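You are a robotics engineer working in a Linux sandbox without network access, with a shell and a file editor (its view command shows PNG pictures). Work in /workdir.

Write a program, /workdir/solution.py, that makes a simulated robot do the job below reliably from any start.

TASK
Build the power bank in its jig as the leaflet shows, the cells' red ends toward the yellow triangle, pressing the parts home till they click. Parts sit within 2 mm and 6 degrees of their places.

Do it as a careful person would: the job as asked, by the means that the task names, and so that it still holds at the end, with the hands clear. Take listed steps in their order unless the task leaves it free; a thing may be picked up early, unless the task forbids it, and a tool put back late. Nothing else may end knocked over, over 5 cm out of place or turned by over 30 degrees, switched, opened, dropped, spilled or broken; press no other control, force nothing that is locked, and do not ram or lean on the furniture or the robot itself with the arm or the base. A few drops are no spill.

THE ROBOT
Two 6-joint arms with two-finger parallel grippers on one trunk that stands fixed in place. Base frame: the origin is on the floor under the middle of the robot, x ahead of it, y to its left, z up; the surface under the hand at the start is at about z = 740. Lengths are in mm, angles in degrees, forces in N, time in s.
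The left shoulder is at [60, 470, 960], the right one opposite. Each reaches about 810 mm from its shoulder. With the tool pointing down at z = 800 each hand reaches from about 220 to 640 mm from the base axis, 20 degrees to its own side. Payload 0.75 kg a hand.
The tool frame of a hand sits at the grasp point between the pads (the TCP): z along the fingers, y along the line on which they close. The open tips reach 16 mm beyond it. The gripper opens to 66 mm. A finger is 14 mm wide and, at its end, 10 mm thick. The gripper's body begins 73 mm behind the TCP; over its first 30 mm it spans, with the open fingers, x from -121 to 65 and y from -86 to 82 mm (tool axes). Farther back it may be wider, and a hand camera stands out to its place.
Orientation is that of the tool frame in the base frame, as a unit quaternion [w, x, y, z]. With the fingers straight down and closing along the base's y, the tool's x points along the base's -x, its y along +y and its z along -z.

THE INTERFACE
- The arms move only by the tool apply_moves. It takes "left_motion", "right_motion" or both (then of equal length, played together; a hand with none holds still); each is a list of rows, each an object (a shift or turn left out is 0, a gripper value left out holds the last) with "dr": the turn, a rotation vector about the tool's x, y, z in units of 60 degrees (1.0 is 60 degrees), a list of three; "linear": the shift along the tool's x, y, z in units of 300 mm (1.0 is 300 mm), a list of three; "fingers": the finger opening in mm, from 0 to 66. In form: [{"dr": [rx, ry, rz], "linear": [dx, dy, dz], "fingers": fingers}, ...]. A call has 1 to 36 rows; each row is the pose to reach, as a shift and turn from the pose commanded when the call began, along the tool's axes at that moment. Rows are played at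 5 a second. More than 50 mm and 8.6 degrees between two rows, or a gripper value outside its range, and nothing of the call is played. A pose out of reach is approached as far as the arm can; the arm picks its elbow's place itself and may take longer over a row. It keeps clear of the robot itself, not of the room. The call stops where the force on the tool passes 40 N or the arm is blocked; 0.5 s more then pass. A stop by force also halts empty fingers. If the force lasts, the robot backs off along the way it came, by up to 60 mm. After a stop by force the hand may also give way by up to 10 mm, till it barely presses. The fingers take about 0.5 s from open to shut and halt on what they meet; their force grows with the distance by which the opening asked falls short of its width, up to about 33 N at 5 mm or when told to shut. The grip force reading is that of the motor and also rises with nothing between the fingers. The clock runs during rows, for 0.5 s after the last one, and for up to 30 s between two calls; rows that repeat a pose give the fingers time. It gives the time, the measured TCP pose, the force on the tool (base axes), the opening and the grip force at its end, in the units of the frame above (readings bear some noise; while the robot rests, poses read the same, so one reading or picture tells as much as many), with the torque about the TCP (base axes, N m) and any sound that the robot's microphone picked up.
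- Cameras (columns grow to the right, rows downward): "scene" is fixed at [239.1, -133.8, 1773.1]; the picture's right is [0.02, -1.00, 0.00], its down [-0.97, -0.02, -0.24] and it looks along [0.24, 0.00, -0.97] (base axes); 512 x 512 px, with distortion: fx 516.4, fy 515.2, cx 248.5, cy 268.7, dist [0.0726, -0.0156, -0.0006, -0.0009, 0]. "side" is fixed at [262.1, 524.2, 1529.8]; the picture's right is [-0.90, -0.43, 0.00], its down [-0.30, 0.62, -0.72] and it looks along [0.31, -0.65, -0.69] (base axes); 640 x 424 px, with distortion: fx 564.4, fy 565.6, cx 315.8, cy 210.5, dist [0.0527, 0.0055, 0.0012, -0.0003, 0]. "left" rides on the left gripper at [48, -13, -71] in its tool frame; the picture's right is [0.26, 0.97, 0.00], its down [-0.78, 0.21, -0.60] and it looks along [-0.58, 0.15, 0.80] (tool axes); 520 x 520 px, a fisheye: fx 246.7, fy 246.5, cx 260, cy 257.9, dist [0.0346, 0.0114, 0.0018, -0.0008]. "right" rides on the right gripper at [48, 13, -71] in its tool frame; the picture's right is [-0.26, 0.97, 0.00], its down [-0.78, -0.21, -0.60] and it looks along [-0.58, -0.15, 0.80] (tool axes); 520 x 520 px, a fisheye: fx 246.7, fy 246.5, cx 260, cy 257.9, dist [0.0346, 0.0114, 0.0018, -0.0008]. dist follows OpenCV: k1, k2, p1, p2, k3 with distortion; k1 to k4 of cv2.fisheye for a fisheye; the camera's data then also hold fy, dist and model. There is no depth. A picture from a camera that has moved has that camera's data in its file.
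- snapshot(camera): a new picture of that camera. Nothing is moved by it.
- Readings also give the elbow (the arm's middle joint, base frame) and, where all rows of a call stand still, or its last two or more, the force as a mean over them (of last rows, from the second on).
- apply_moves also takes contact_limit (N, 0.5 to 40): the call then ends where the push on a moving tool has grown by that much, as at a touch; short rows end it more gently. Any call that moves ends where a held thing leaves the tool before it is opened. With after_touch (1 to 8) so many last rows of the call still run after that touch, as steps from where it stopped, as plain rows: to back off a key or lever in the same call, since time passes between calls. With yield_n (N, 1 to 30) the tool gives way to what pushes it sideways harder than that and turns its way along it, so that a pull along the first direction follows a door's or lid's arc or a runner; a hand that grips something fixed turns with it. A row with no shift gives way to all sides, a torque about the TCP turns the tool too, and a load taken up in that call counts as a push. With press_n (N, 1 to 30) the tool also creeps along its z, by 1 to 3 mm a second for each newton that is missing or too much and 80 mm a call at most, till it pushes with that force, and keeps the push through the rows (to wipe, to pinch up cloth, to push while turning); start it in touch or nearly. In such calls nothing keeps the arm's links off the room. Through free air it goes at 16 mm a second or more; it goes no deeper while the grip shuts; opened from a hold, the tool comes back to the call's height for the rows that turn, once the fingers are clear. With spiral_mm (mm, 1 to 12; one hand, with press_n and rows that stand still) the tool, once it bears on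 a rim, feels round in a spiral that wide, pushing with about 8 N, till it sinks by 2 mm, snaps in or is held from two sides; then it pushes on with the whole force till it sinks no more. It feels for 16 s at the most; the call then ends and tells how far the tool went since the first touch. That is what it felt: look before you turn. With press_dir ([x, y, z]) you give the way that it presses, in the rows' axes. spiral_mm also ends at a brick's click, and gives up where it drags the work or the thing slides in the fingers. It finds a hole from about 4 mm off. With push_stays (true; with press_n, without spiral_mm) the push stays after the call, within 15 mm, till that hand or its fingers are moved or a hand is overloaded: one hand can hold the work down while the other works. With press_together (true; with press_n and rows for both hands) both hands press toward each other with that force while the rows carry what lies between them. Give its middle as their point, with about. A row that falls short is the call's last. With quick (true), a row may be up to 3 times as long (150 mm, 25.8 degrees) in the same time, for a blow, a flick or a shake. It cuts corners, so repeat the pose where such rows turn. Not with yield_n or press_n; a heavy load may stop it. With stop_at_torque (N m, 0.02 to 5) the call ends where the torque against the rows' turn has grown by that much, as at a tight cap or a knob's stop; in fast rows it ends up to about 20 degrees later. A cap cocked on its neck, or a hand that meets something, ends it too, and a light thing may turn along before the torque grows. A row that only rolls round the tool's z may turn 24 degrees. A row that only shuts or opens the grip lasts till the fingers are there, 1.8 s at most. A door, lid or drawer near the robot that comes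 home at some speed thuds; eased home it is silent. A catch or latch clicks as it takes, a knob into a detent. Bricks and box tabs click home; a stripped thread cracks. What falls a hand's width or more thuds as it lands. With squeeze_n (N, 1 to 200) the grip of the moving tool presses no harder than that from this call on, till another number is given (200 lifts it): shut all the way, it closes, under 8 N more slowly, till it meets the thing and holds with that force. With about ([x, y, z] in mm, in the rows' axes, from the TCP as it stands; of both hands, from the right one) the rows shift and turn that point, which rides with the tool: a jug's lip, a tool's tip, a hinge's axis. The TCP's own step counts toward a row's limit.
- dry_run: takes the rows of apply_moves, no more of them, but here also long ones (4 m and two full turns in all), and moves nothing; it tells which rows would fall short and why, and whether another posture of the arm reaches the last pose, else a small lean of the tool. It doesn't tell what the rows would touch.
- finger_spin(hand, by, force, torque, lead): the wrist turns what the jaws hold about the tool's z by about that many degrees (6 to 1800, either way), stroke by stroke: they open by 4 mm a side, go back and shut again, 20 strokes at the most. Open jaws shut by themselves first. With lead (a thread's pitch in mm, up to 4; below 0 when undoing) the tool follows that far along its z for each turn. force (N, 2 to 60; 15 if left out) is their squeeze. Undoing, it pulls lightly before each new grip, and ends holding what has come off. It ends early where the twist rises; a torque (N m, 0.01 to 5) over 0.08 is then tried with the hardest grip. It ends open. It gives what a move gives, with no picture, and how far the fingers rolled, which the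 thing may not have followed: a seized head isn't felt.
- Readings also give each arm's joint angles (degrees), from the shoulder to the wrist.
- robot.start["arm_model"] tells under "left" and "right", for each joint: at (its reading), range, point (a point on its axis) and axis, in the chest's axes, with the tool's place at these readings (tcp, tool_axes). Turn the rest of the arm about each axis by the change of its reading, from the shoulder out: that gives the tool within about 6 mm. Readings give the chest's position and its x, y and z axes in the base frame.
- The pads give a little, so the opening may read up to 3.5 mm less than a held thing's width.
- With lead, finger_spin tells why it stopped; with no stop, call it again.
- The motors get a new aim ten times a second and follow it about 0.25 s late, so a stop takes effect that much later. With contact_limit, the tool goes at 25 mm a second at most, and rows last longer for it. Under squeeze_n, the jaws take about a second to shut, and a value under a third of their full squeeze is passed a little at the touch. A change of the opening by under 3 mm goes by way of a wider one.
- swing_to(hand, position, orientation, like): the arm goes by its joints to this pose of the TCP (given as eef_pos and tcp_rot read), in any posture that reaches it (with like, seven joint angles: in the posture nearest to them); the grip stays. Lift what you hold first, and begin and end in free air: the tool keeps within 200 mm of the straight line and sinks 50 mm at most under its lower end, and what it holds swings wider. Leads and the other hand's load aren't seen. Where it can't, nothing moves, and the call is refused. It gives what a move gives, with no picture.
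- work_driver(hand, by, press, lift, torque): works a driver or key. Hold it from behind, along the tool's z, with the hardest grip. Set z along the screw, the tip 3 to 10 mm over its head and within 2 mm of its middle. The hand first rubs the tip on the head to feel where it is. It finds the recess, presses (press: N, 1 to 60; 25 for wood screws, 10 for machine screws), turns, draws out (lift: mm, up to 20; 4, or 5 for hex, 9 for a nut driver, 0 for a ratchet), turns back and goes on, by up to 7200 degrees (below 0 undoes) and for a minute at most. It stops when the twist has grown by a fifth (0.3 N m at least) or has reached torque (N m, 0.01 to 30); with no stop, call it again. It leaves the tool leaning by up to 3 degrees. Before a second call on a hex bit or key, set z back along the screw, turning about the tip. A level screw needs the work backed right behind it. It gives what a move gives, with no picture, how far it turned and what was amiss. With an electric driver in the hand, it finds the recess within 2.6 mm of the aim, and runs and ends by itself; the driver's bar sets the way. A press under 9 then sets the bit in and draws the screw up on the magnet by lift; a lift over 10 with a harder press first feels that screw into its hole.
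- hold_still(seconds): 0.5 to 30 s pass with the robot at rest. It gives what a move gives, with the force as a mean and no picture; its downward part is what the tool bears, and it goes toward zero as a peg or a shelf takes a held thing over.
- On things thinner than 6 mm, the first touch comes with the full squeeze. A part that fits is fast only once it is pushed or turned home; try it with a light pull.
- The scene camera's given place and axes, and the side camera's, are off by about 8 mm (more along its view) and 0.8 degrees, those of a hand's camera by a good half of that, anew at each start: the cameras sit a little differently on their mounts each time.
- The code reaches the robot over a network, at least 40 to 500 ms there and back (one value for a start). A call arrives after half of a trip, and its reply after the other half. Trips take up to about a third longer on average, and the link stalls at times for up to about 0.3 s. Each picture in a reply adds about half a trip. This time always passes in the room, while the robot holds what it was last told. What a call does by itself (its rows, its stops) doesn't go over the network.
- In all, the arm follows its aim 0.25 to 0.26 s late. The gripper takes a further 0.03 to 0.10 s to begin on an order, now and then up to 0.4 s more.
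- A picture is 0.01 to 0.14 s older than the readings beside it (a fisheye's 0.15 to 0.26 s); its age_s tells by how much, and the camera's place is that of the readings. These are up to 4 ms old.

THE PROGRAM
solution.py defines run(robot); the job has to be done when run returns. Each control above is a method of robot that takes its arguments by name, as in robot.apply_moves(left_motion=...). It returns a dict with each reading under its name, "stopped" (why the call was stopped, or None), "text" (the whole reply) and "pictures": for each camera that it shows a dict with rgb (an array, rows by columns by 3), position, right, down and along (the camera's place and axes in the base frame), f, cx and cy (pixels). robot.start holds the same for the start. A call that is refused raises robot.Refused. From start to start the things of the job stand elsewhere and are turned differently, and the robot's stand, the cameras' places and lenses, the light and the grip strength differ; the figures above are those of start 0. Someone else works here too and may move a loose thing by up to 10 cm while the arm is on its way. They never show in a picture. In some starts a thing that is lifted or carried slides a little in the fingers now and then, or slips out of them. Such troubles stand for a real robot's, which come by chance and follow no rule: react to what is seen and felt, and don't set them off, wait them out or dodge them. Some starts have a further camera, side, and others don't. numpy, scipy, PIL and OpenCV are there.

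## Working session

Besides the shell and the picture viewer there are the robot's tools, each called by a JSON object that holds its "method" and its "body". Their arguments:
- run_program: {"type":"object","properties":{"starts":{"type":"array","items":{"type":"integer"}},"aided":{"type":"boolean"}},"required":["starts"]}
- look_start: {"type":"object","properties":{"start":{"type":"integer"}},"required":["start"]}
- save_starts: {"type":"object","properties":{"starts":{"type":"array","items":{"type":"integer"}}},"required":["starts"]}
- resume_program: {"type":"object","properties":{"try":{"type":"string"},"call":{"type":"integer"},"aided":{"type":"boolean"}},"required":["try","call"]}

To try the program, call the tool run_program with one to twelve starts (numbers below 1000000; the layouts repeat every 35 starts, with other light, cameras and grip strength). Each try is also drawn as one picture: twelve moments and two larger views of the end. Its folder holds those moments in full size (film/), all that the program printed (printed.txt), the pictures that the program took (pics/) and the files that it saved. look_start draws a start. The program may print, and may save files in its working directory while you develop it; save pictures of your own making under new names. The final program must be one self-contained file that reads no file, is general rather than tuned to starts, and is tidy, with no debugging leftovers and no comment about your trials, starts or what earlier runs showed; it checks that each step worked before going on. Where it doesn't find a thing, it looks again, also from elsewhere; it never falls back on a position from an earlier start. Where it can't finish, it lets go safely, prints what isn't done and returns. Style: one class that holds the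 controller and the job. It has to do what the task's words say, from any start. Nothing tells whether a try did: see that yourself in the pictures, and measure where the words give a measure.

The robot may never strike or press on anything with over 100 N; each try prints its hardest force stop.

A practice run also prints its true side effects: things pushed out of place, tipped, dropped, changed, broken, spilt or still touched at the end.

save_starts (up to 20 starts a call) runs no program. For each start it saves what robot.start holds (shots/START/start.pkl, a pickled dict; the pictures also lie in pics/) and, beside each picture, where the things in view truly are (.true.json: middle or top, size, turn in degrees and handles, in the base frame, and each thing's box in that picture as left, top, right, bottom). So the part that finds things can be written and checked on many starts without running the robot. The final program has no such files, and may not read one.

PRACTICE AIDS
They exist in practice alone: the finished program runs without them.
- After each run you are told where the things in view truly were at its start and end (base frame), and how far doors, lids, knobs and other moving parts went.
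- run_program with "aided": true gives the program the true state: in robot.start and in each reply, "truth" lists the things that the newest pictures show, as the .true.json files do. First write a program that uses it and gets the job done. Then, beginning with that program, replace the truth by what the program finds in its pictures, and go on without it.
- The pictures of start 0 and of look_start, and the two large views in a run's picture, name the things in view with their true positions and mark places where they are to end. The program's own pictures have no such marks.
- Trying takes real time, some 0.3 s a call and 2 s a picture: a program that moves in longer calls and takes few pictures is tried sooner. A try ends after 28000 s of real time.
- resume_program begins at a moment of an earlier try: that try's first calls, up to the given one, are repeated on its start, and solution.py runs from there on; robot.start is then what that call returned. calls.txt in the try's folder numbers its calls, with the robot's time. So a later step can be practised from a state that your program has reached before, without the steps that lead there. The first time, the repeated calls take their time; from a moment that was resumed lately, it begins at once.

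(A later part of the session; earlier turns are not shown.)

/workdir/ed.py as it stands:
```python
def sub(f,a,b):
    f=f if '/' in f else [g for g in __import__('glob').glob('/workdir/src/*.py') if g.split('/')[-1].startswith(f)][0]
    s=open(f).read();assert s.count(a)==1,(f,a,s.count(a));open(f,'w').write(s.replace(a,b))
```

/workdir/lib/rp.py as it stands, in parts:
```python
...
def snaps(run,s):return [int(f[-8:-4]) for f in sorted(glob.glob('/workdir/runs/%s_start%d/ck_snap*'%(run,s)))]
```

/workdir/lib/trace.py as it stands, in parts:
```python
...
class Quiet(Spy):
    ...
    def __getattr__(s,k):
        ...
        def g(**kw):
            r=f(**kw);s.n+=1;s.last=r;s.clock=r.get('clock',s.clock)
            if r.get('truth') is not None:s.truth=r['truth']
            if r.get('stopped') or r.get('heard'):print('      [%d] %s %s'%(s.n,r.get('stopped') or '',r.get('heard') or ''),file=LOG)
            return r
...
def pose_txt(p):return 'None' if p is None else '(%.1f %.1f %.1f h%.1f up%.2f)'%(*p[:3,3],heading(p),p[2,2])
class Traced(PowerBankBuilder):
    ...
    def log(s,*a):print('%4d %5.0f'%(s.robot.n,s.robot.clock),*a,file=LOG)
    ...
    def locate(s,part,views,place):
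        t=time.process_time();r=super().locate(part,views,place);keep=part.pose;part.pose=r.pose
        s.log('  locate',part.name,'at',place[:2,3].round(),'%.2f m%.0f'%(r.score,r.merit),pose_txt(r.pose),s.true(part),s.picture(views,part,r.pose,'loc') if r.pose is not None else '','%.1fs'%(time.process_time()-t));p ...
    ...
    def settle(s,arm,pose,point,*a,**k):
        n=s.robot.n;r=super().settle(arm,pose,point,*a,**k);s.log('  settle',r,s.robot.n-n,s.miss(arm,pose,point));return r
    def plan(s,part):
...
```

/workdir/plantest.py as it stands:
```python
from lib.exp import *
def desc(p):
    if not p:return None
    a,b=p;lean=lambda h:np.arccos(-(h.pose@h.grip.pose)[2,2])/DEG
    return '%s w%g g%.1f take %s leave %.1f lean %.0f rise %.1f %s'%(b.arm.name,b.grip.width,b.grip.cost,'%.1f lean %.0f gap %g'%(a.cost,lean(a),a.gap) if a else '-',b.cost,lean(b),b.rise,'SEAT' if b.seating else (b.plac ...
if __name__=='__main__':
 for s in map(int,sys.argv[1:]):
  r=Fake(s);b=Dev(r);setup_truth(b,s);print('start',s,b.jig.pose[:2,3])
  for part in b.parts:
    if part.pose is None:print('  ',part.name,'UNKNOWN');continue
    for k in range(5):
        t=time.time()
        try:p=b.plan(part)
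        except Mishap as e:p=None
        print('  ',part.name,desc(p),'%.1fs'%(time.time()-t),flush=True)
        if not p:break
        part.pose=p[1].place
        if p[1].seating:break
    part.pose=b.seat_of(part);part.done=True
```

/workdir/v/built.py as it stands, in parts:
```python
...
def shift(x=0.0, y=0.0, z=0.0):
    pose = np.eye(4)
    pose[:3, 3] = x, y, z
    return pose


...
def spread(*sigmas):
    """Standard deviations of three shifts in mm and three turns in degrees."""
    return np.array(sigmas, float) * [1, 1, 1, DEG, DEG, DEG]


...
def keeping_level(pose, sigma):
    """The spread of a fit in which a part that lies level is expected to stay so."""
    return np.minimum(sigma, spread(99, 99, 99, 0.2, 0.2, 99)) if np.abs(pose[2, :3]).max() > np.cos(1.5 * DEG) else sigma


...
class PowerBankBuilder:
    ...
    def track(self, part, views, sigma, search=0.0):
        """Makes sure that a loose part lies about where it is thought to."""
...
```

```bash
cd /workdir; ./py - <<'EOF'
from ed import sub
sub('/workdir/lib/trace.py',"            r=f(**kw);s.n+=1;s.last=r;","            if s.clock>s.cap:raise TimeoutError('cap')\n            r=f(**kw);s.n+=1;s.last=r;")
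sub('/workdir/lib/trace.py',"    clock=0\n","    clock=0;cap=2900\n")
sub('/workdir/lib/trace.py',"s.log('  settle',r,","s.log('  settle',")
EOF
cat > t6.py <<'EOF'
from lib.rp import *
S=snaps('023',3);print(S[:60])
for n1,n2,i in((527,529,8),(531,533,8),(59,61,1),(422,424,5)):
    b,arm,v1=ck('023',3,n1);b,arm,v2=ck('023',3,n2);v1.arm=arm;part=b.parts[i]
    if part.pose is None:
        r=b.locate(part,[v1,v2],shift(555,-8,750));print(r.score,r.merit,TR.pose_txt(r.pose));continue
    print(TR.pose_txt(part.pose))
    try:b.track(part,[v1,v2],keeping_level(part.pose,spread(4,4,1,2,2,5)),6)
    except Mishap as e:print(e)
    print(part.name,TR.pose_txt(part.pose),D.LAST.score)
EOF
timeout 200 ./py t6.py; timeout 300 ./py ev1.py | cut -c1-200; cat solution.py
```

```text
[10, 12, 14, 18, 20, 22, 27, 29, 32, 36, 39, 41, 48, 51, 53, 56, 58, 61, 64, 67, 69, 72, 74, 77, 79, 83, 85, 88, 91, 94, 98, 100, 102, 106, 109, 112, 114, 117, 120, 123, 128, 130, 134, 136, 138, 149, 154, 156, 163, 166, 172, 177, 179, 184, 187, 189, 199, 201, 203, 212]
(614.3 -314.5 749.6 h-82.2 up1.00)
torch panel (614.5 -314.5 749.4 h-82.1 up1.00) 0.7331673832766793
(615.7 -316.0 748.6 h98.1 up0.99)
torch panel (614.9 -316.2 748.6 h98.2 up0.99) 0.5195582486249773
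button        held  n 7 min 0.58 q25 0.68 med 0.74 
button        refit n 6 min 0.63 q25 0.78 med 0.96 | neg max 0.59 med 0.07
cell          held  n60 min 0.00 q25 0.62 med 0.68 
cell          refit n67 min 0.48 q25 0.70 med 0.76 | neg max 0.31 med 0.07
charge board  held  n 6 min 0.46 q25 0.62 med 0.70 
charge board  refit n 8 min 0.41 q25 0.46 med 0.55 | neg max 0.20 med 0.10
indicator     held  n 8 min 0.73 q25 0.79 med 0.82 
indicator     refit n 9 min 0.83 q25 0.87 med 0.91 | neg max 0.32 med 0.10
lower shell   held  n 9 min 0.62 q25 0.66 med 0.71 
lower shell   refit n 9 min 0.67 q25 0.73 med 0.79 | neg max 0.14 med 0.08
port panel    held  n 5 min 0.75 q25 0.77 med 0.83 
port panel    refit n 6 min 0.63 q25 0.77 med 0.81 | neg max 0.20 med 0.13
torch panel   held  n14 min 0.34 q25 0.51 med 0.63 
torch panel   refit n21 min 0.27 q25 0.54 med 0.62 | neg max 0.42 med 0.12
upper shell   held  n 3 min 0.84 q25 0.86 med 0.88 
upper shell   refit n 3 min 0.94 q25 0.94 med 0.94 | neg max 0.13 med 0.07
window        held  n 5 min 0.51 q25 0.54 med 0.59 
window        refit n 6 min 0.79 q25 0.88 med 0.93 | neg max 0.23 med 0.09
[('3:377', np.float64(0.0), [0.0, 0.0, 0.0, 0.0, 0.0, 0.0]), ('3:541', np.float64(0.34), [-0.8, -0.3, -0.1, -0.8, 0.4, 0.3]), ('3:677', np.float64(0.27), [0.8, -0.5, -0.2, 0.2, 5.2, 0.2])]
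import sys; sys.path.insert(0,'/workdir')
from lib.trace import *
def run(robot): go(robot)Traceback (most recent call last):
  File "/workdir/t6.py", line 4, in <module>
    b,arm,v1=ck('023',3,n1);b,arm,v2=ck('023',3,n2);v1.arm=arm;part=b.parts[i]
             ~~^^^^^^^^^^^^
  File "/workdir/lib/rp.py", line 8, in ck
    b=B(r);e=b.load(d+'ck_snap%04d.pkl'%n)
             ~~~~~~^^^^^^^^^^^^^^^^^^^^^^^
  File "/workdir/lib/trace.py", line 47, in load
    d=pickle.load(open(path,'rb'));s.robot.n=d['n'];Traced.shots=d['shots'];s.state,s.covariance=d['state'],d['cov'];s.jig.pose,s.tray.pose=d['jig'],d['tray']
                  ~~~~^^^^^^^^^^^
FileNotFoundError: [Errno 2] No such file or directory: '/workdir/runs/023_start3/ck_snap0059.pkl'
```

{"method": "run_program", "body": {"starts": [1,2,4,5,17,18,21,23,25,31], "aided": true}}

```text
start 1: the program ran to its end; ended at 2030 s after 715 calls; force stops 0; side effects: none; picture: runs/025_start1/film.png
truly, at the start (base frame, mm): lower shell middle [372.0, -59.0, 760.0], turned -90.0 degrees; upper shell middle [372.0, -139.0, 759.0], turned -90.0 degrees; lithium cell middle [379.0, -214.0, 754.0], turned 33.0 degrees; lithium cell middle [341.0, -350.0, 749.0], turned 77.0 degrees; lithium cell middle [626.0, -343.0, 749.0], turned -126.0 degrees; lithium cell middle [628.0, -85.0, 749.0], turned -52.0 degrees; charge board middle [524.0, -60.0, 755.0], turned -90.0 degrees; charge indicator middle [524.0, -118.0, 758.0], turned -90.0 degrees; power button middle [561.0, -13.0, 747.0], turned 172.0 degrees; indicator window middle [523.0, -208.0, 755.0], turned -90.0 degrees; port panel middle [441.0, -358.0, 749.0], turned -92.0 degrees; torch panel middle [569.0, -293.0, 754.0], turned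 7.0 degrees; power bank jig middle [415.0, 50.0, 753.0], turned -90.0 degrees; replacement screen middle [355.0, -433.0, 754.0], turned -90.0 degrees; pressure plate middle [515.0, -433.0, 757.0], turned -90.0 degrees; purple phone middle [355.0, -525.0, 757.0], turned -90.0 degrees
truly, at the end (base frame, mm): lower shell middle [415.0, 50.0, 767.0], turned -90.0 degrees; upper shell middle [422.0, 50.0, 779.0], turned -88.0 degrees; lithium cell middle [460.0, 61.0, 771.0], turned -90.0 degrees; lithium cell middle [392.0, 61.0, 771.0], turned -90.0 degrees; lithium cell middle [392.0, 39.0, 771.0], turned -90.0 degrees; lithium cell middle [460.0, 39.0, 771.0], turned -90.0 degrees; charge board middle [345.0, 50.0, 771.0], turned -90.0 degrees; charge indicator middle [345.0, 57.0, 775.0], turned -90.0 degrees; power button middle [345.0, 38.0, 777.0], turned -163.0 degrees; indicator window middle [343.0, 59.0, 787.0], turned -90.0 degrees; port panel middle [327.0, 49.0, 776.0], turned -83.0 degrees; torch panel middle [500.0, 50.0, 773.0], turned -90.0 degrees; bed pad middle [355.0, -617.0, 755.0], turned -90.0 degrees; purple phone middle [355.0, -525.0, 757.0], turned -90.0 degrees; folded blue t-shirt middle [455.0, 646.0, 769.0], turned -89.0 degrees; folded blue t-shirt middle [461.0, 638.0, 749.0], turned -91.0 degrees
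The power bank is built.

start 2: the program ran to its end; ended at 1452 s after 550 calls; force stops 0; side effects: none; picture: runs/025_start2/film.png
truly, at the start (base frame, mm): lower shell middle [328.0, -57.0, 760.0], turned -90.0 degrees; upper shell middle [328.0, -137.0, 759.0], turned -90.0 degrees; lithium cell middle [274.0, -211.0, 754.0], turned -90.0 degrees; lithium cell middle [274.0, -271.0, 754.0], turned -90.0 degrees; lithium cell middle [679.0, -330.0, 749.0], turned 92.0 degrees; lithium cell middle [487.0, -301.0, 754.0], turned -102.0 degrees; charge board middle [480.0, -57.0, 755.0], turned -90.0 degrees; charge indicator middle [480.0, -115.0, 758.0], turned -90.0 degrees; indicator window middle [480.0, -205.0, 755.0], turned -90.0 degrees; port panel middle [546.0, -244.0, 752.0], turned 175.0 degrees; torch panel middle [342.0, -322.0, 743.0], turned 10.0 degrees; replacement screen middle [305.0, -433.0, 754.0], turned -90.0 degrees; pressure plate middle [465.0, -433.0, 757.0], turned -90.0 degrees; power bank jig middle [365.0, 50.0, 753.0], turned -90.0 degrees; phone board middle [385.0, -525.0, 746.0], turned -90.0 degrees; purple phone middle [305.0, -525.0, 757.0], turned -90.0 degrees
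truly, at the end (base frame, mm): lower shell middle [365.0, 50.0, 767.0], turned -90.0 degrees; upper shell middle [365.0, 50.0, 777.0], turned -90.0 degrees; lithium cell middle [342.0, 38.0, 771.0], turned -90.0 degrees; lithium cell middle [410.0, 61.0, 771.0], turned -89.0 degrees; lithium cell middle [410.0, 39.0, 771.0], turned -89.0 degrees; lithium cell middle [342.0, 61.0, 771.0], turned -90.0 degrees; charge board middle [295.0, 50.0, 771.0], turned -90.0 degrees; charge indicator middle [295.0, 57.0, 775.0], turned -90.0 degrees; power button middle [295.0, 38.0, 777.0], turned 13.0 degrees; indicator window middle [295.0, 57.0, 784.0], turned -90.0 degrees; port panel middle [280.0, 50.0, 771.0], turned -90.0 degrees; torch panel middle [450.0, 50.0, 771.0], turned -90.0 degrees; bed pad middle [305.0, -617.0, 755.0], turned -90.0 degrees; purple phone middle [305.0, -525.0, 757.0], turned -90.0 degrees; folded blue t-shirt middle [405.0, 646.0, 769.0], turned -89.0 degrees; folded blue t-shirt middle [411.0, 638.0, 749.0], turned -91.0 degrees
The power bank is built.

start 4: the program ran to its end; ended at 2153 s after 732 calls; force stops 0; side effects: none; picture: runs/025_start4/film.png
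truly, at the start (base frame, mm): lower shell middle [428.0, -57.0, 760.0], turned -90.0 degrees; upper shell middle [428.0, -137.0, 759.0], turned -90.0 degrees; lithium cell middle [513.0, -322.0, 752.0], turned -177.0 degrees; lithium cell middle [703.0, -230.0, 749.0], turned -165.0 degrees; lithium cell middle [582.0, -334.0, 752.0], turned 8.0 degrees; lithium cell middle [455.0, -321.0, 752.0], turned -14.0 degrees; charge board middle [580.0, -57.0, 755.0], turned -90.0 degrees; charge indicator middle [580.0, -115.0, 758.0], turned -90.0 degrees; power button middle [566.0, -277.0, 752.0], turned 73.0 degrees; indicator window middle [580.0, -205.0, 755.0], turned -90.0 degrees; port panel middle [380.0, -326.0, 749.0], turned -5.0 degrees; torch panel middle [642.0, -257.0, 746.0], turned 40.0 degrees; power bank jig middle [465.0, 50.0, 753.0], turned -90.0 degrees; power bank parts board middle [480.0, -165.0, 751.0], turned -90.0 degrees; replacement screen middle [405.0, -433.0, 754.0], turned -90.0 degrees; pressure plate middle [565.0, -433.0, 757.0], turned -90.0 degrees
truly, at the end (base frame, mm): lower shell middle [465.0, 50.0, 767.0], turned -90.0 degrees; upper shell middle [428.0, -137.0, 759.0], turned -90.0 degrees; lithium cell middle [442.0, 39.0, 771.0], turned -89.0 degrees; lithium cell middle [511.0, 39.0, 771.0], turned -90.0 degrees; lithium cell middle [511.0, 61.0, 771.0], turned -90.0 degrees; lithium cell middle [442.0, 61.0, 771.0], turned -90.0 degrees; charge board middle [396.0, 50.0, 771.0], turned -90.0 degrees; charge indicator middle [396.0, 57.0, 775.0], turned -91.0 degrees; power button middle [404.0, 33.0, 777.0], turned 83.0 degrees; indicator window middle [580.0, -205.0, 755.0], turned -90.0 degrees; port panel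 middle [380.0, -326.0, 749.0], turned -5.0 degrees; torch panel middle [642.0, -257.0, 746.0], turned 40.0 degrees; bed pad middle [405.0, -617.0, 755.0], turned -90.0 degrees; purple phone middle [405.0, -525.0, 757.0], turned -90.0 degrees; replacement screen middle [405.0, -433.0, 754.0], turned -90.0 degrees; phone board middle [485.0, -525.0, 746.0], turned -90.0 degrees
Stopped: the button is not built in: the button lies where the hands cannot take it.
Not built in: button, torch panel, port panel, upper shell, window.

start 5: the program ran to its end; ended at 1852 s after 689 calls; force stops 0; side effects: none; picture: runs/025_start5/film.png
truly, at the start (base frame, mm): lower shell middle [535.0, 143.0, 751.0], turned 3.0 degrees; upper shell middle [328.0, 13.0, 759.0], turned -90.0 degrees; lithium cell middle [516.0, -231.0, 749.0], turned 95.0 degrees; lithium cell middle [274.0, -121.0, 754.0], turned -90.0 degrees; lithium cell middle [549.0, -55.0, 752.0], turned -96.0 degrees; lithium cell middle [618.0, -150.0, 749.0], turned 65.0 degrees; charge board middle [480.0, 93.0, 755.0], turned -90.0 degrees; charge indicator middle [480.0, 35.0, 758.0], turned -90.0 degrees; power button middle [573.0, 29.0, 747.0], turned -30.0 degrees; indicator window middle [480.0, -55.0, 755.0], turned -90.0 degrees; port panel middle [375.0, -194.0, 749.0], turned -154.0 degrees; torch panel middle [326.0, -206.0, 749.0], turned 110.0 degrees; power bank parts board middle [380.0, -15.0, 751.0], turned -90.0 degrees; power bank jig middle [365.0, 200.0, 753.0], turned -90.0 degrees; replacement screen middle [305.0, -283.0, 754.0], turned -90.0 degrees; pressure plate middle [465.0, -283.0, 757.0], turned -90.0 degrees
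truly, at the end (base frame, mm): lower shell middle [364.0, 201.0, 767.0], turned -90.0 degrees; upper shell middle [328.0, 13.0, 759.0], turned -90.0 degrees; lithium cell middle [409.0, 212.0, 771.0], turned 90.0 degrees; lithium cell middle [341.0, 212.0, 771.0], turned -89.0 degrees; lithium cell middle [341.0, 190.0, 771.0], turned -90.0 degrees; lithium cell middle [409.0, 190.0, 771.0], turned -90.0 degrees; charge board middle [295.0, 201.0, 771.0], turned -90.0 degrees; charge indicator middle [295.0, 208.0, 775.0], turned -90.0 degrees; power button middle [295.0, 189.0, 777.0], turned -5.0 degrees; indicator window middle [480.0, -55.0, 755.0], turned -90.0 degrees; port panel middle [213.0, 231.0, 743.0], turned -135.0 degrees; torch panel middle [449.0, 200.0, 771.0], turned -90.0 degrees; clamp bar middle [301.0, -692.0, 758.0], turned -90.0 degrees; bed pad middle [305.0, -467.0, 755.0], turned -90.0 degrees; clamp bar middle [301.0, -748.0, 758.0], turned -90.0 degrees; thumb nut middle [419.0, -692.0, 752.0], turned -90.0 degrees
Stopped: the port panel is not built in: the port panel lies where the hands cannot take it.
Not built in: port panel, upper shell, window.

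start 17: the program ran to its end; ended at 1573 s after 498 calls; force stops 7, the hardest at 40 N; side effects: none; picture: runs/025_start17/film.png
truly, at the start (base frame, mm): lower shell middle [378.0, -107.0, 760.0], turned -90.0 degrees; upper shell middle [378.0, -187.0, 759.0], turned -90.0 degrees; lithium cell middle [356.0, -254.0, 754.0], turned 169.0 degrees; lithium cell middle [320.0, -225.0, 754.0], turned -102.0 degrees; lithium cell middle [646.0, -396.0, 749.0], turned -128.0 degrees; lithium cell middle [422.0, -321.0, 754.0], turned -90.0 degrees; charge board middle [530.0, -107.0, 755.0], turned -90.0 degrees; charge indicator middle [530.0, -165.0, 758.0], turned -90.0 degrees; power button middle [529.0, -406.0, 747.0], turned -167.0 degrees; indicator window middle [530.0, -255.0, 755.0], turned -90.0 degrees; port panel middle [361.0, -411.0, 749.0], turned -165.0 degrees; torch panel middle [451.0, -369.0, 752.0], turned 107.0 degrees; power bank jig middle [415.0, 0.0, 753.0], turned -90.0 degrees; pressure plate middle [515.0, -483.0, 757.0], turned -90.0 degrees; replacement screen middle [355.0, -483.0, 754.0], turned -90.0 degrees; phone board middle [435.0, -575.0, 746.0], turned -90.0 degrees
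truly, at the end (base frame, mm): lower shell middle [415.0, 0.0, 767.0], turned -90.0 degrees; upper shell middle [378.0, -187.0, 759.0], turned -91.0 degrees; lithium cell middle [392.0, -11.0, 771.0], turned 89.0 degrees; lithium cell middle [460.0, -11.0, 771.0], turned -90.0 degrees; lithium cell middle [392.0, 11.0, 771.0], turned -91.0 degrees; lithium cell middle [460.0, 11.0, 771.0], turned -90.0 degrees; charge board middle [530.0, -107.0, 755.0], turned -90.0 degrees; charge indicator middle [530.0, -165.0, 758.0], turned -90.0 degrees; power button middle [529.0, -406.0, 747.0], turned -167.0 degrees; indicator window middle [530.0, -255.0, 755.0], turned -90.0 degrees; port panel middle [361.0, -411.0, 749.0], turned -165.0 degrees; torch panel middle [451.0, -369.0, 752.0], turned 107.0 degrees; purple phone middle [355.0, -575.0, 757.0], turned -90.0 degrees; bed pad middle [355.0, -667.0, 755.0], turned -90.0 degrees; replacement screen middle [355.0, -483.0, 754.0], turned -90.0 degrees; phone board middle [435.0, -575.0, 746.0], turned -90.0 degrees
Stopped: the cell is not built in: the cell lies where the hands cannot take it.
Not built in: cell, charge board, indicator, button, torch panel, port panel, upper shell, window.

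start 18: the program ran to its end; ended at 863 s after 307 calls; force stops 0; side effects: none; picture: runs/025_start18/film.png
truly, at the start (base frame, mm): lower shell middle [378.0, -57.0, 760.0], turned -90.0 degrees; upper shell middle [378.0, -137.0, 759.0], turned -90.0 degrees; lithium cell middle [733.0, -205.0, 749.0], turned -19.0 degrees; lithium cell middle [348.0, -342.0, 749.0], turned 52.0 degrees; lithium cell middle [600.0, -288.0, 752.0], turned -86.0 degrees; lithium cell middle [297.0, -255.0, 754.0], turned -29.0 degrees; charge board middle [530.0, -57.0, 755.0], turned -90.0 degrees; charge indicator middle [530.0, -115.0, 758.0], turned -90.0 degrees; power button middle [725.0, -297.0, 747.0], turned -158.0 degrees; indicator window middle [530.0, -205.0, 755.0], turned -90.0 degrees; port panel middle [432.0, -322.0, 752.0], turned 99.0 degrees; torch panel middle [616.0, -353.0, 749.0], turned -164.0 degrees; power bank jig middle [415.0, 50.0, 753.0], turned -90.0 degrees; power bank parts board middle [430.0, -165.0, 751.0], turned -90.0 degrees; replacement screen middle [355.0, -433.0, 754.0], turned -90.0 degrees; pressure plate middle [515.0, -433.0, 757.0], turned -90.0 degrees
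truly, at the end (base frame, mm): lower shell middle [415.0, 50.0, 767.0], turned -90.0 degrees; upper shell middle [378.0, -137.0, 759.0], turned -90.0 degrees; lithium cell middle [767.0, -248.0, 749.0], turned 57.0 degrees; lithium cell middle [392.0, 61.0, 771.0], turned -91.0 degrees; lithium cell middle [392.0, 39.0, 772.0], turned -90.0 degrees; lithium cell middle [460.0, 61.0, 771.0], turned -89.0 degrees; charge board middle [530.0, -57.0, 755.0], turned -90.0 degrees; charge indicator middle [530.0, -115.0, 758.0], turned -90.0 degrees; power button middle [725.0, -297.0, 747.0], turned -158.0 degrees; indicator window middle [530.0, -205.0, 755.0], turned -90.0 degrees; port panel middle [432.0, -322.0, 752.0], turned 99.0 degrees; torch panel middle [616.0, -353.0, 749.0], turned -164.0 degrees; bed pad middle [355.0, -617.0, 755.0], turned -90.0 degrees; purple phone middle [355.0, -525.0, 757.0], turned -90.0 degrees; folded blue t-shirt middle [455.0, 646.0, 769.0], turned -89.0 degrees; phone board middle [435.0, -525.0, 746.0], turned -90.0 degrees
Stopped: the cell is not built in: the cell lies where the hands cannot take it.
Not built in: cell, charge board, indicator, button, torch panel, port panel, upper shell, window.

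start 21: the program ran to its end; ended at 2252 s after 803 calls; force stops 0; side effects: none; picture: runs/025_start21/film.png
truly, at the start (base frame, mm): lower shell middle [328.0, -7.0, 760.0], turned -90.0 degrees; upper shell middle [328.0, -87.0, 759.0], turned -90.0 degrees; lithium cell middle [274.0, -161.0, 754.0], turned -90.0 degrees; lithium cell middle [274.0, -221.0, 754.0], turned -90.0 degrees; lithium cell middle [338.0, -284.0, 752.0], turned -154.0 degrees; lithium cell middle [556.0, -184.0, 752.0], turned 73.0 degrees; charge board middle [480.0, -7.0, 755.0], turned -90.0 degrees; charge indicator middle [480.0, -65.0, 758.0], turned -90.0 degrees; power button middle [459.0, -305.0, 747.0], turned -153.0 degrees; indicator window middle [480.0, -155.0, 755.0], turned -90.0 degrees; port panel middle [392.0, -189.0, 754.0], turned 37.0 degrees; torch panel middle [693.0, -192.0, 749.0], turned -128.0 degrees; pressure plate middle [465.0, -383.0, 757.0], turned -90.0 degrees; replacement screen middle [305.0, -383.0, 754.0], turned -90.0 degrees; foam pad middle [465.0, -475.0, 755.0], turned -90.0 degrees; phone board middle [385.0, -475.0, 746.0], turned -90.0 degrees
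truly, at the end (base frame, mm): lower shell middle [364.0, 101.0, 767.0], turned -90.0 degrees; upper shell middle [328.0, -87.0, 759.0], turned -90.0 degrees; lithium cell middle [410.0, 112.0, 771.0], turned -90.0 degrees; lithium cell middle [409.0, 90.0, 771.0], turned -90.0 degrees; lithium cell middle [341.0, 113.0, 771.0], turned -90.0 degrees; lithium cell middle [341.0, 90.0, 771.0], turned -89.0 degrees; charge board middle [295.0, 102.0, 771.0], turned -91.0 degrees; charge indicator middle [295.0, 109.0, 775.0], turned -91.0 degrees; power button middle [295.0, 89.0, 778.0], turned 9.0 degrees; indicator window middle [480.0, -155.0, 755.0], turned -90.0 degrees; port panel middle [197.0, 104.0, 743.0], turned 5.0 degrees; torch panel middle [449.0, 101.0, 771.0], turned -90.0 degrees; bed pad middle [305.0, -567.0, 755.0], turned -90.0 degrees; folded blue t-shirt middle [405.0, 696.0, 769.0], turned -89.0 degrees; end stop middle [430.0, -569.0, 760.0], turned -90.0 degrees; purple phone middle [305.0, -475.0, 757.0], turned -90.0 degrees
/workdir/plantest.py:4: RuntimeWarning: invalid value encountered in arccos
  a,b=p;lean=lambda h:np.arccos(-(h.pose@h.grip.pose)[2,2])/DEG
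Stopped: the port panel is not built in: the port panel lies where the hands cannot take it.
Not built in: port panel, upper shell, window.

start 23: the program ran to its end; ended at 2385 s after 883 calls; force stops 0; side effects: none; picture: runs/025_start23/film.png
truly, at the start (base frame, mm): lower shell middle [378.0, -57.0, 760.0], turned -90.0 degrees; upper shell middle [378.0, -137.0, 759.0], turned -90.0 degrees; lithium cell middle [361.0, -235.0, 754.0], turned 102.0 degrees; lithium cell middle [324.0, -304.0, 754.0], turned 109.0 degrees; lithium cell middle [568.0, -137.0, 754.0], turned -7.0 degrees; lithium cell middle [635.0, -304.0, 749.0], turned 179.0 degrees; charge board middle [530.0, -57.0, 755.0], turned -90.0 degrees; charge indicator middle [530.0, -115.0, 758.0], turned -90.0 degrees; power button middle [623.0, -37.0, 747.0], turned -27.0 degrees; indicator window middle [530.0, -205.0, 755.0], turned -90.0 degrees; port panel middle [675.0, -201.0, 749.0], turned -21.0 degrees; torch panel middle [430.0, -192.0, 754.0], turned 159.0 degrees; power bank jig middle [415.0, 50.0, 753.0], turned -90.0 degrees; replacement screen middle [355.0, -433.0, 754.0], turned -90.0 degrees; pressure plate middle [515.0, -433.0, 757.0], turned -90.0 degrees; power bank parts board middle [430.0, -165.0, 751.0], turned -90.0 degrees
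truly, at the end (base frame, mm): lower shell middle [415.0, 50.0, 767.0], turned -90.0 degrees; upper shell middle [415.0, 50.0, 777.0], turned -90.0 degrees; lithium cell middle [460.0, 61.0, 771.0], turned -90.0 degrees; lithium cell middle [392.0, 61.0, 771.0], turned -90.0 degrees; lithium cell middle [460.0, 39.0, 771.0], turned -90.0 degrees; lithium cell middle [392.0, 39.0, 771.0], turned -91.0 degrees; charge board middle [345.0, 50.0, 771.0], turned -90.0 degrees; charge indicator middle [345.0, 57.0, 775.0], turned -90.0 degrees; power button middle [346.0, 38.0, 777.0], turned -11.0 degrees; indicator window middle [346.0, 57.0, 784.0], turned -91.0 degrees; port panel middle [330.0, 50.0, 771.0], turned -90.0 degrees; torch panel middle [500.0, 50.0, 771.0], turned -90.0 degrees; bed pad middle [355.0, -617.0, 755.0], turned -90.0 degrees; purple phone middle [355.0, -525.0, 757.0], turned -90.0 degrees; folded blue t-shirt middle [455.0, 646.0, 769.0], turned -89.0 degrees; folded blue t-shirt middle [461.0, 638.0, 749.0], turned -91.0 degrees
The power bank is built.

start 25: the program ran to its end; ended at 2430 s after 885 calls; force stops 0; side effects: none; picture: runs/025_start25/film.png
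truly, at the start (base frame, mm): lower shell middle [328.0, 93.0, 760.0], turned -90.0 degrees; upper shell middle [328.0, 13.0, 759.0], turned -90.0 degrees; lithium cell middle [368.0, -85.0, 754.0], turned -98.0 degrees; lithium cell middle [241.0, -202.0, 749.0], turned 110.0 degrees; lithium cell middle [570.0, -203.0, 749.0], turned -108.0 degrees; lithium cell middle [586.0, -80.0, 749.0], turned 166.0 degrees; charge board middle [480.0, 93.0, 755.0], turned -90.0 degrees; charge indicator middle [480.0, 35.0, 758.0], turned -90.0 degrees; power button middle [539.0, -141.0, 744.0], turned -98.0 degrees; indicator window middle [480.0, -55.0, 755.0], turned -90.0 degrees; port panel middle [360.0, -167.0, 746.0], turned -51.0 degrees; torch panel middle [236.0, -119.0, 754.0], turned -103.0 degrees; power bank jig middle [365.0, 200.0, 753.0], turned -90.0 degrees; power bank parts board middle [380.0, -15.0, 751.0], turned -90.0 degrees; replacement screen middle [305.0, -283.0, 754.0], turned -90.0 degrees; pressure plate middle [465.0, -283.0, 757.0], turned -90.0 degrees
truly, at the end (base frame, mm): lower shell middle [365.0, 200.0, 767.0], turned -90.0 degrees; upper shell middle [365.0, 200.0, 777.0], turned -90.0 degrees; lithium cell middle [410.0, 212.0, 771.0], turned 91.0 degrees; lithium cell middle [342.0, 189.0, 771.0], turned -89.0 degrees; lithium cell middle [342.0, 211.0, 771.0], turned -90.0 degrees; lithium cell middle [410.0, 189.0, 771.0], turned -90.0 degrees; charge board middle [295.0, 200.0, 771.0], turned -90.0 degrees; charge indicator middle [295.0, 207.0, 775.0], turned -90.0 degrees; power button middle [295.0, 188.0, 777.0], turned -69.0 degrees; indicator window middle [295.0, 207.0, 784.0], turned -90.0 degrees; port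 panel middle [280.0, 200.0, 771.0], turned -90.0 degrees; torch panel middle [450.0, 200.0, 771.0], turned -90.0 degrees; clamp bar middle [301.0, -692.0, 758.0], turned -90.0 degrees; bed pad middle [305.0, -467.0, 755.0], turned -90.0 degrees; clamp bar middle [301.0, -748.0, 758.0], turned -90.0 degrees; thumb nut middle [419.0, -692.0, 752.0], turned -90.0 degrees
The power bank is built.

start 31: the program ran to its end; ended at 2053 s after 811 calls; force stops 0; side effects: none; picture: runs/025_start31/film.png
truly, at the start (base frame, mm): lower shell middle [328.0, -7.0, 760.0], turned -90.0 degrees; upper shell middle [328.0, -87.0, 759.0], turned -90.0 degrees; lithium cell middle [491.0, -296.0, 749.0], turned 23.0 degrees; lithium cell middle [274.0, -221.0, 754.0], turned -90.0 degrees; lithium cell middle [318.0, -302.0, 749.0], turned 85.0 degrees; lithium cell middle [337.0, -279.0, 749.0], turned -92.0 degrees; charge board middle [480.0, -7.0, 755.0], turned -90.0 degrees; charge indicator middle [480.0, -65.0, 758.0], turned -90.0 degrees; power button middle [635.0, -261.0, 747.0], turned -1.0 degrees; indicator window middle [480.0, -155.0, 755.0], turned -90.0 degrees; port panel middle [568.0, -157.0, 749.0], turned 47.0 degrees; torch panel middle [415.0, -284.0, 749.0], turned -16.0 degrees; power bank parts board middle [380.0, -115.0, 751.0], turned -90.0 degrees; replacement screen middle [305.0, -383.0, 754.0], turned -90.0 degrees; pressure plate middle [465.0, -383.0, 757.0], turned -90.0 degrees; power bank jig middle [365.0, 100.0, 753.0], turned -90.0 degrees
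truly, at the end (base frame, mm): lower shell middle [365.0, 100.0, 767.0], turned -90.0 degrees; upper shell middle [368.0, 100.0, 779.0], turned -90.0 degrees; lithium cell middle [342.0, 111.0, 771.0], turned -89.0 degrees; lithium cell middle [410.0, 111.0, 771.0], turned -89.0 degrees; lithium cell middle [410.0, 89.0, 771.0], turned -91.0 degrees; lithium cell middle [342.0, 89.0, 771.0], turned 91.0 degrees; charge board middle [295.0, 100.0, 771.0], turned -90.0 degrees; charge indicator middle [295.0, 107.0, 775.0], turned -90.0 degrees; power button middle [296.0, 88.0, 777.0], turned -35.0 degrees; indicator window middle [295.0, 106.0, 788.0], turned -90.0 degrees; port panel middle [280.0, 100.0, 773.0], turned -90.0 degrees; torch panel middle [450.0, 99.0, 773.0], turned -90.0 degrees; bed pad middle [305.0, -567.0, 755.0], turned -90.0 degrees; folded blue t-shirt middle [405.0, 696.0, 769.0], turned -89.0 degrees; purple phone middle [305.0, -475.0, 757.0], turned -90.0 degrees; end stop middle [430.0, -569.0, 760.0], turned -90.0 degrees
The power bank is built.
```

```bash
cd /workdir; for s in 1 2 4 5 17 18 21 23 25 31; do echo "== $s: $(grep -c RECOVER runs/025_start$s/log.txt) $(tail -1 runs/025_start$s/log.txt)"; grep -E 'RECOVER' runs/025_start$s/log.txt | grep -v None | sed -E 's/ +/ /g; s/RECOVER//; s/stopped in row//' | cut -c1-90; done
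```

```text
== 1: 4  715  2030 END cpu 261
 136 447  the lower shell does not go in
 626 1804  the upper shell does not go in
 638 1836  the upper shell does not go in
== 2: 2  550  1452 END cpu 195
 363 979  the button is not where it was
== 4: 4  732  2153 END cpu 379
 129 400  the lower shell does not go in
 708 2081  the button is not where it was
 726 2131  the button lies where the hands cannot take it
== 5: 12  689  1826 END cpu 340
 601 1634  the port panel does not go in
 609 1650  the port panel does not go in
 656 1751  the fingers do not get around the port panel
 681 1812  the port panel lies where the hands cannot take it
 686 1826  the port panel lies where the hands cannot take it
 686 1826  the port panel lies where the hands cannot take it
 687 1826  the port panel lies where the hands cannot take it
 687 1826  the port panel lies where the hands cannot take it
 688 1826  the port panel lies where the hands cannot take it
 688 1826  the port panel lies where the hands cannot take it
 689 1826  the port panel lies where the hands cannot take it
== 17: 12  498  1573 END cpu 256
 313 1002  the right arm was stopped:  2 (right hand): the force on the tool passed its li
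 338 1068  the cell lies where the hands cannot take it
 356 1127  the left arm was stopped:  3 (left hand): the force on the tool passed its limi
 373 1173  the left arm was stopped:  6 (left hand): the force on the tool passed its limi
 384 1204  the cell lies where the hands cannot take it
 401 1265  the right arm was stopped:  3 (right hand): the force on the tool passed its li
 422 1324  the left arm was stopped:  4 (left hand): the force on the tool passed its limi
 444 1395  the cell lies where the hands cannot take it
 462 1455  the right arm was stopped:  5 (right hand): the force on the tool passed its li
 481 1508  the right arm was stopped:  4 (right hand): the force on the tool passed its li
 492 1539  the cell lies where the hands cannot take it
== 18: 15  307   832 END cpu 170
 295 816  the cell lies where the hands cannot take it
 297 820  the cell lies where the hands cannot take it
 302 832  the cell lies where the hands cannot take it
 302 832  the cell lies where the hands cannot take it
 303 832  the cell lies where the hands cannot take it
 303 832  the cell lies where the hands cannot take it
 304 832  the cell lies where the hands cannot take it
 304 832  the cell lies where the hands cannot take it
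 305 832  the cell lies where the hands cannot take it
 305 832  the cell lies where the hands cannot take it
 306 832  the cell lies where the hands cannot take it
 306 832  the cell lies where the hands cannot take it
 307 832  the cell lies where the hands cannot take it
 307 832  the cell lies where the hands cannot take it
== 21: 16  802  2216 END cpu 356
 163 515  the lower shell does not go in
 189 582  the right arm was stopped:  7 (right hand): the held thing left the tool; the co
 208 625  the right arm was stopped:  7 (right hand): the held thing left the tool; the co
 719 1980  the port panel is not where it was
 764 2109  the fingers do not get around the port panel
 793 2190  the port panel lies where the hands cannot take it
 794 2202  the port panel lies where the hands cannot take it
 799 2216  the port panel lies where the hands cannot take it
 799 2216  the port panel lies where the hands cannot take it
 800 2216  the port panel lies where the hands cannot take it
 800 2216  the port panel lies where the hands cannot take it
 801 2216  the port panel lies where the hands cannot take it
 801 2216  the port panel lies where the hands cannot take it
 802 2216  the port panel lies where the hands cannot take it
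 802 2216  the port panel lies where the hands cannot take it
== 23: 11  883  2385 END cpu 332
 454 1223  the torch panel is not where it was
 467 1258  the torch panel is not where it was
 485 1313  the torch panel is not where it was
 498 1346  the torch panel is not where it was
 514 1390  the torch panel is not where it was
 527 1424  the torch panel is not where it was
 541 1464  the torch panel is not where it was
 554 1499  the torch panel is not where it was
 583 1582  the torch panel does not go in
 658 1781  the port panel is not where it was
== 25: 5  885  2430 END cpu 369
 547 1544  the torch panel does not go in
 557 1566  the torch panel does not go in
 601 1691  the torch panel does not go in
 804 2229  the upper shell does not go in
== 31: 6  811  2053 END cpu 309
 465 1213  the torch panel is not where it was
 478 1247  the torch panel is not where it was
 588 1532  the port panel is not where it was
 636 1661  the upper shell does not go in
 646 1685  the upper shell does not go in
```

```bash
cd /workdir; ./lg 025 1 120 152 | cut -c1-170; echo ...; ./lg 025 1 490 720 | grep -v -E 'settle' | cut -c1-160
```

```text
 123 411 settle 4 [0.4 0.4 0.31]
 126 416 held 0.15 1274 gap 47.6 [-0.06 0.14 -0.19 -0.25 -0.02 0.29] (379.0 -51.8 775.8 h0.3) TRUE(372 -58 776 h0 t1) #15
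 128 423 held 0.66 1193 gap 47.6 [0.15 -0.03 -0.15 -0.02 0.11 -0.02] (421.3 54.9 788.8 h0.7) TRUE(417 48 788 h0) #16
 130 426 held 0.67 1193 gap 47.6 [-0.12 0. 0.17 -0.04 -0.03 0.03] (420.3 57.0 779.2 h0.9) TRUE(416 50 780 h0) #17
 135 444 settle 5 [0.11 0.03 0.05]
 136 447 RECOVER the lower shell does not go in
 138 450 plan lower shell left w47.8 g4.0 take - leave 4.9 lean 8 rise 0.0 SEAT 0.3s
 140 451 held 0.16 1245 gap 47.6 [0.1 -0.02 -0.17 0.05 -1.75 0.01] (419.5 56.1 791.0 h0.9) TRUE(415 50 791 h0 t2) #18
 142 458 held 0.14 1252 gap 47.6 [0.05 -0.01 -0.08 0.04 0.02 0.] (419.9 56.0 778.4 h0.7) TRUE(415 49 778 h0) #19
 148 482 settle 6 [0.71 0.33 0.89]
 149 486 release (419.7 56.2 767.0 h0.8) seat (419.8 56.8 766.4 h0.7) gap 47.6 [-1. 0.9 4.8]
...
 494 1425 held 0.70 20 gap 7.4 [-0.01 -0.02 0.09 0.02 -0.55 -0.] (298.8 -5.9 766.2 h35.3) TRUE(293 -11 768 h-46 t1) #83
 496 1429 held 0.66 21 gap 7.4 [-0.16 0.01 0.01 0.01 -0.51 0.] (353.2 44.2 798.6 h0.7) TRUE(349 37 800 h-80) #84
 498 1432 held 0.48 18 gap 7.4 [-0.03 -0.03 0.11 0.02 -0.78 -0.] (349.9 44.3 788.5 h0.8) TRUE(345 38 790 h-80 t1) #85
 500 1440 release (350.6 43.7 780.4 h0.9) seat (349.3 45.2 777.7 h0.9) gap 7.9 [-0.2 0.4 4.6]
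 504 1446 refit button 0.40 34 [0.31 0.04 0.52 0.05 0.25 -0.03] (349.7 45.1 779.0 h0.7) TRUE(345 38 778 h-74) #86
 504 1446 locate button at [350. 45.] 0.49 m9 (349.6 45.6 778.0 h-7.2 up0.40) TRUE(345 38 778 h-74) #87 1.9s
 510 1469 push left 4 [-0.89 1.29 0.36] [-2.7 1.7 7.6]
 [511] snap
 511 1471 push left 8 [-0.87 1.15 -0.93] [-1. 0.2 11.6]
 512 1473 DONE button TRUE(345 38 777 h-74)
 512 1473 STEP 8 torch panel cpu 190 mem 220
 512 1473 plan torch panel right w6 g0.0 take 0.0 lean 0 gap 22 leave 0.0 lean 0 rise 0.0 (array([296., -2., 749.]), 120, 'up1.0') 0.9s
 517 1486 refit torch panel 0.57 110 [-0.63 -0.57 0.52 0.02 -0.01 -0.06] (577.1 -283.1 756.1 h97.9) TRUE(569 -293 754 h97) #88
 517 1486 locate torch panel at [577. -283.] 0.58 m33 (576.9 -283.1 756.6 h97.9) TRUE(569 -293 754 h97) #89 2.5s
 519 1491 refit torch panel 0.52 252 [0.04 0.16 0.21 0.03 -0.01 -0.07] (577.1 -283.0 756.3 h97.8) TRUE(569 -293 754 h97) #90
 519 1491 locate torch panel at [577. -283.] 0.62 m61 (577.2 -283.0 756.1 h-82.2) TRUE(569 -293 754 h97) #91 3.0s
 524 1506 held 0.49 102 gap 5.2 [-0.77 0.02 -0.16 0.04 0.21 -0.29] (576.2 -283.4 775.9 h98.3) TRUE(569 -294 775 h97 t1) #92
 527 1514 held 0.58 115 gap 5.2 [-0.63 0.01 -0.35 0.05 -1.02 -0.16] (300.2 1.2 768.3 h119.9) TRUE(295 -5 770 h119 t1) #93
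 529 1521 release (295.1 -1.4 749.6 h119.8) seat (503.8 59.3 770.7 h0.8) gap 5.2 [3.4 4.5 4.1]
 533 1526 refit torch panel 0.56 152 [-1.46 -0.49 -0.16 -0.05 -0.01 -0.95] (293.6 -1.9 749.1 h119.0) TRUE(289 -8 749 h118) #94
 533 1526 locate torch panel at [294. -2.] 0.80 m70 (293.7 -2.3 748.9 h119.1) TRUE(289 -8 749 h118) #95 2.6s
 533 1526 plan torch panel left w6 g0.0 take 1.8 lean 16 gap 22 leave 5.4 lean 16 rise 4.5 SEAT 0.2s
 539 1549 refit torch panel 0.49 85 [1.06 -0.87 0.34 0. -0.01 0.05] (294.6 -2.8 749.5 h119.1) TRUE(289 -8 749 h118) #96
 539 1549 locate torch panel at [295. -3.] 0.50 m20 (294.5 -2.9 749.7 h119.1) TRUE(289 -8 749 h118) #97 2.3s
 541 1554 refit torch panel 0.48 181 [0.02 -0.01 0.05 0.02 -0.01 -0.04] (294.6 -2.9 749.5 h119.1) TRUE(289 -8 749 h118) #98
 541 1554 locate torch panel at [295. -3.] 0.48 m36 (294.6 -2.9 749.6 h119.1) TRUE(289 -8 749 h118) #99 2.8s
 546 1570 held 0.48 63 gap 5.0 [-0.09 -0.02 0.01 0.03 -0.85 -0.11] (294.2 -1.7 767.6 h119.1) TRUE(289 -7 768 h118 t1) #100
 550 1582 held 0.68 63 gap 5.0 [0.01 0.01 0.01 -0.11 0.85 0.22] (504.1 62.7 802.5 h0.6) TRUE(500 54 803 h0 t1) #101
 552 1586 held 0.52 68 gap 5.0 [0.02 0. 0.02 -0.07 0.22 -0.03] (504.5 58.6 790.8 h0.7) TRUE(501 49 791 h0 t1) #102
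 555 1598 release (503.6 59.8 775.5 h0.8) seat (503.5 59.4 771.0 h0.9) gap 5.0 [4.2 -4.5 5.]
 559 1604 refit torch panel 0.84 61 [-0.11 -0.02 0.23 -0.01 -0.1 -0.1] (503.3 59.3 772.3 h0.8) TRUE(499 50 773 h0) #103
 [562] snap
 564 1622 DONE torch panel TRUE(500 50 771 h0)
 564 1622 STEP 9 port panel cpu 216 mem 220
 564 1622 plan port panel right w6 g0.0 take 0.4 lean 8 gap 22 leave 3.7 lean 8 rise 7.0 SEAT 0.9s
 569 1636 refit port panel 0.90 160 [-0.27 0.74 -0.85 -0.01 -0.17 -0.48] (451.0 -348.8 749.4 h-1.8) TRUE(441 -358 749 h-2) #104
 571 1639 refit port panel 0.65 334 [0.14 -0.29 0.49 0. -0.02 0.16] (451.2 -349.1 749.9 h-1.6) TRUE(441 -358 749 h-2) #105
 577 1655 held 0.65 78 gap 5.2 [-0.64 0.05 -0.09 0.08 -0.35 0.23] (450.3 -348.3 773.7 h-1.7) TRUE(441 -358 773 h-2 t1) #106
 580 1662 held 0.44 70 gap 5.2 [0.09 0.02 0.01 0.03 -0.11 -0.02] (331.2 53.1 798.6 h0.7) TRUE(327 45 801 h0) #107
 582 1666 held 0.66 78 gap 5.2 [0.02 -0. 0.02 0.1 -0.15 -0.04] (334.0 57.2 788.9 h0.8) TRUE(330 49 791 h0 t1) #108
 589 1692 release (333.6 56.8 777.5 h0.9) seat (334.4 57.1 770.5 h0.8) gap 5.2 [-14.5 -27.1 6.]
 593 1698 refit port panel 0.58 161 [0.58 -0.15 -0.51 -0.08 -1.35 -0.22] (334.8 57.0 770.5 h0.6) TRUE(330 49 776 h-1 t16) #109
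 593 1698 locate port panel at [335. 57.] 0.49 m32 (334.7 57.5 769.6 h1.2) TRUE(330 49 776 h-1 t16) #110 5.3s
 [601] snap
 602 1734 DONE port panel TRUE(330 50 771 h0)
 602 1734 STEP 10 upper shell cpu 231 mem 220
 602 1734 plan upper shell right w47.8 g1.0 take 4.0 lean 24 gap 63.8 leave 8.4 lean 24 rise 1.3 SEAT 0.5s
 608 1752 refit upper shell 0.83 475 [-0.32 -0.01 -0.24 -0.03 0.01 -0.] (378.2 -131.9 758.8 h0.4) TRUE(372 -139 759 h0) #111
 610 1754 refit upper shell 0.73 1006 [0.13 0.19 0.29 0.14 0.01 -0.04] (378.4 -131.7 759.1 h0.3) TRUE(372 -139 759 h0) #112
 617 1774 held 0.66 588 gap 47.5 [-0.85 0.06 0.61 0.44 -0.21 -0.25] (379.4 -130.6 783.2 h0.2) TRUE(372 -138 784 h0) #113
 619 1778 held 0.08 478 gap 47.5 [0.02 -0.1 -0.2 -0.21 0.14 0.07] (415.2 55.8 802.3 h0.9) TRUE(410 48 802 h0 t1) #114
 621 1783 held 0.10 475 gap 47.5 [0.02 0.05 0.2 0.08 -0.11 0.02] (417.7 58.5 795.1 h1.0) TRUE(413 50 796 h0) #115
 626 1804 RECOVER the upper shell does not go in
 [627] pop, pop
 628 1806 plan upper shell right w47.8 g1.0 take - leave 12.6 lean 24 rise 1.3 SEAT 0.2s
 630 1808 held 0.08 485 gap 47.5 [-0.08 -0.13 -0.21 -0.04 0.16 0.3] (418.1 56.0 797.6 h0.8) TRUE(414 48 799 h0) #116
 632 1812 held 0.07 452 gap 47.5 [0.02 0.09 0.01 0.27 0.01 -0.08] (419.9 59.1 797.3 h1.0) TRUE(415 51 798 h0 t1) #117
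 638 1836 RECOVER the upper shell does not go in
 640 1838 plan upper shell right w47.8 g1.0 take - leave 16.7 lean 25 rise 1.3 SEAT 0.3s
 642 1840 held 0.07 464 gap 47.5 [-0.04 0.01 -0.07 0.34 0.81 -0.17] (417.7 57.9 798.7 h1.0) TRUE(413 49 800 h0 t1) #118
 644 1844 held 0.07 398 gap 47.5 [0. -0.04 0.02 -0.1 -0. 0.03] (418.2 56.9 791.4 h1.1) TRUE(414 49 793 h0 t1) #119
 [651] snap
 652 1872 release (421.8 59.0 783.3 h1.0) seat (419.2 57.8 775.5 h0.9) gap 47.5 [-9.8 -21.4 9.6]
 655 1878 DONE upper shell TRUE(417 51 782 h1 t4)
 655 1878 STEP 11 window cpu 249 mem 220
 655 1878 plan window right w17 g0.0 take 0.0 lean 0 gap 33 leave 0.0 lean 0 rise 0.0 (array([376., -2., 742.]), 0, 'up1.0') 0.5s
 658 1888 refit window 0.93 71 [-0.37 -0.51 0.47 0.02 -0. 0.01] (530.6 -198.9 755.4 h0.3) TRUE(523 -208 755 h0) #120
 660 1890 refit window 0.89 145 [0.05 0.01 0.43 -0. -0.01 -0.19] (530.6 -198.9 755.8 h0.1) TRUE(523 -208 755 h0) #121
 665 1902 held 0.74 64 gap 16.3 [-0.77 -0.03 -0.04 -0.09 0.1 0.23] (529.5 -197.6 776.3 h-0.1) TRUE(522 -207 776 h-1 t2) #122
 667 1907 held 0.70 51 gap 16.0 [0.12 -0. 0.2 -0.01 -0.45 -0.01] (376.5 -1.8 759.8 h-0.4) TRUE(371 -9 761 h-1 t1) #123
 669 1913 release (377.1 -1.3 741.1 h0.1) seat (349.9 63.3 782.7 h1.0) gap 16.0 [-13.6 -21.2 5.6]
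 673 1919 refit window 0.86 87 [-0.26 -0.66 -0.25 -0.01 0.01 0.23] (376.8 -2.0 741.3 h0.2) TRUE(372 -9 742 h-1) #124
 673 1919 plan window left w17 g0.0 take 0.0 lean 0 gap 33 leave 0.0 lean 0 rise 0.0 SEAT 0.1s
 678 1933 refit window 0.96 83 [0.69 -0.68 -1.47 0.01 0. -0.32] (377.5 -2.7 739.8 h-0.1) TRUE(372 -9 742 h-1) #125
 680 1936 refit window 0.87 170 [0.07 -0.25 -0.31 0.02 -0. -0.03] (377.6 -3.0 739.5 h-0.1) TRUE(372 -9 742 h-1) #126
 686 1952 held 0.73 57 gap 16.1 [-0.31 0.17 -0.38 -0.03 -0.97 0.19] (377.3 -0.1 755.7 h-0.3) TRUE(372 -6 758 h-1 t1) #127
 688 1956 held 0.58 64 gap 16.1 [-0.22 0.18 -0.02 -0.08 0.81 0.03] (351.9 60.5 802.5 h1.3) TRUE(347 55 805 h1 t2) #128
 690 1960 held 0.61 64 gap 16.1 [0.06 0.07 -0.03 -0.05 -0.28 -0.18] (350.0 63.9 789.6 h1.4) TRUE(346 58 792 h1 t1) #129
 [693] pop
 697 1986 release (350.9 62.6 785.3 h0.9) seat (349.7 63.5 783.2 h1.0) gap 16.1 [4.4 -6. 13.1]
 701 1992 refit window 0.89 86 [0.23 0.09 0.82 -0.39 -0.03 0.2] (349.9 63.4 784.7 h1.2) TRUE(345 58 788 h0 t1) #130
 706 2010 push left 4 [0.79 0.06 4.02] [-1.6 3.5 6.4]
 [707] pop
 707 2012 push left 8 [-0.03 0.88 3.75] [0. 2.2 11.3]
 708 2014 push left 12 [-0.45 1.54 3.46] [-0.5 0.2 15.9]
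 709 2016 push left 16 [-0.71 2. 3.26] [5.3 -6.2 23.]
 710 2018 push left 20 [-1.36 2.72 2.97] [-5.4 8. 22.3]
 [711] snap
 711 2020 DONE window TRUE(343 59 787 h0 t2)
 711 2020 RECOVER None
 715 2030 END cpu 261
```

```bash
cd /workdir; ls runs/025_start1 | grep -v -E '^(ck_|f[0-9])'; sed -n '134,138p' runs/025_start1/calls.txt | cut -c1-700; ls runs/025_start1/film | head -20; ls runs/025_start1/pics | wc -l; du -sh runs/025_start1; df -h /workdir | tail -1
```

```text
calls.txt
film
film.png
log.txt
pics
printed.txt
solution.py
134 440.4 s apply_moves
135 443.8 s apply_moves
136 447.2 s apply_moves
137 448.4 s apply_moves
138 449.5 s swing_to
00_0s.png
01_55s.png
02_130s.png
03_172s.png
04_286s.png
05_458s.png
06_710s.png
07_928s.png
08_1145s.png
09_1347s.png
10_1667s.png
11_2030s.png
304
144M	runs/025_start1
/dev/vda        252G  4.3G   77G   6% /
```

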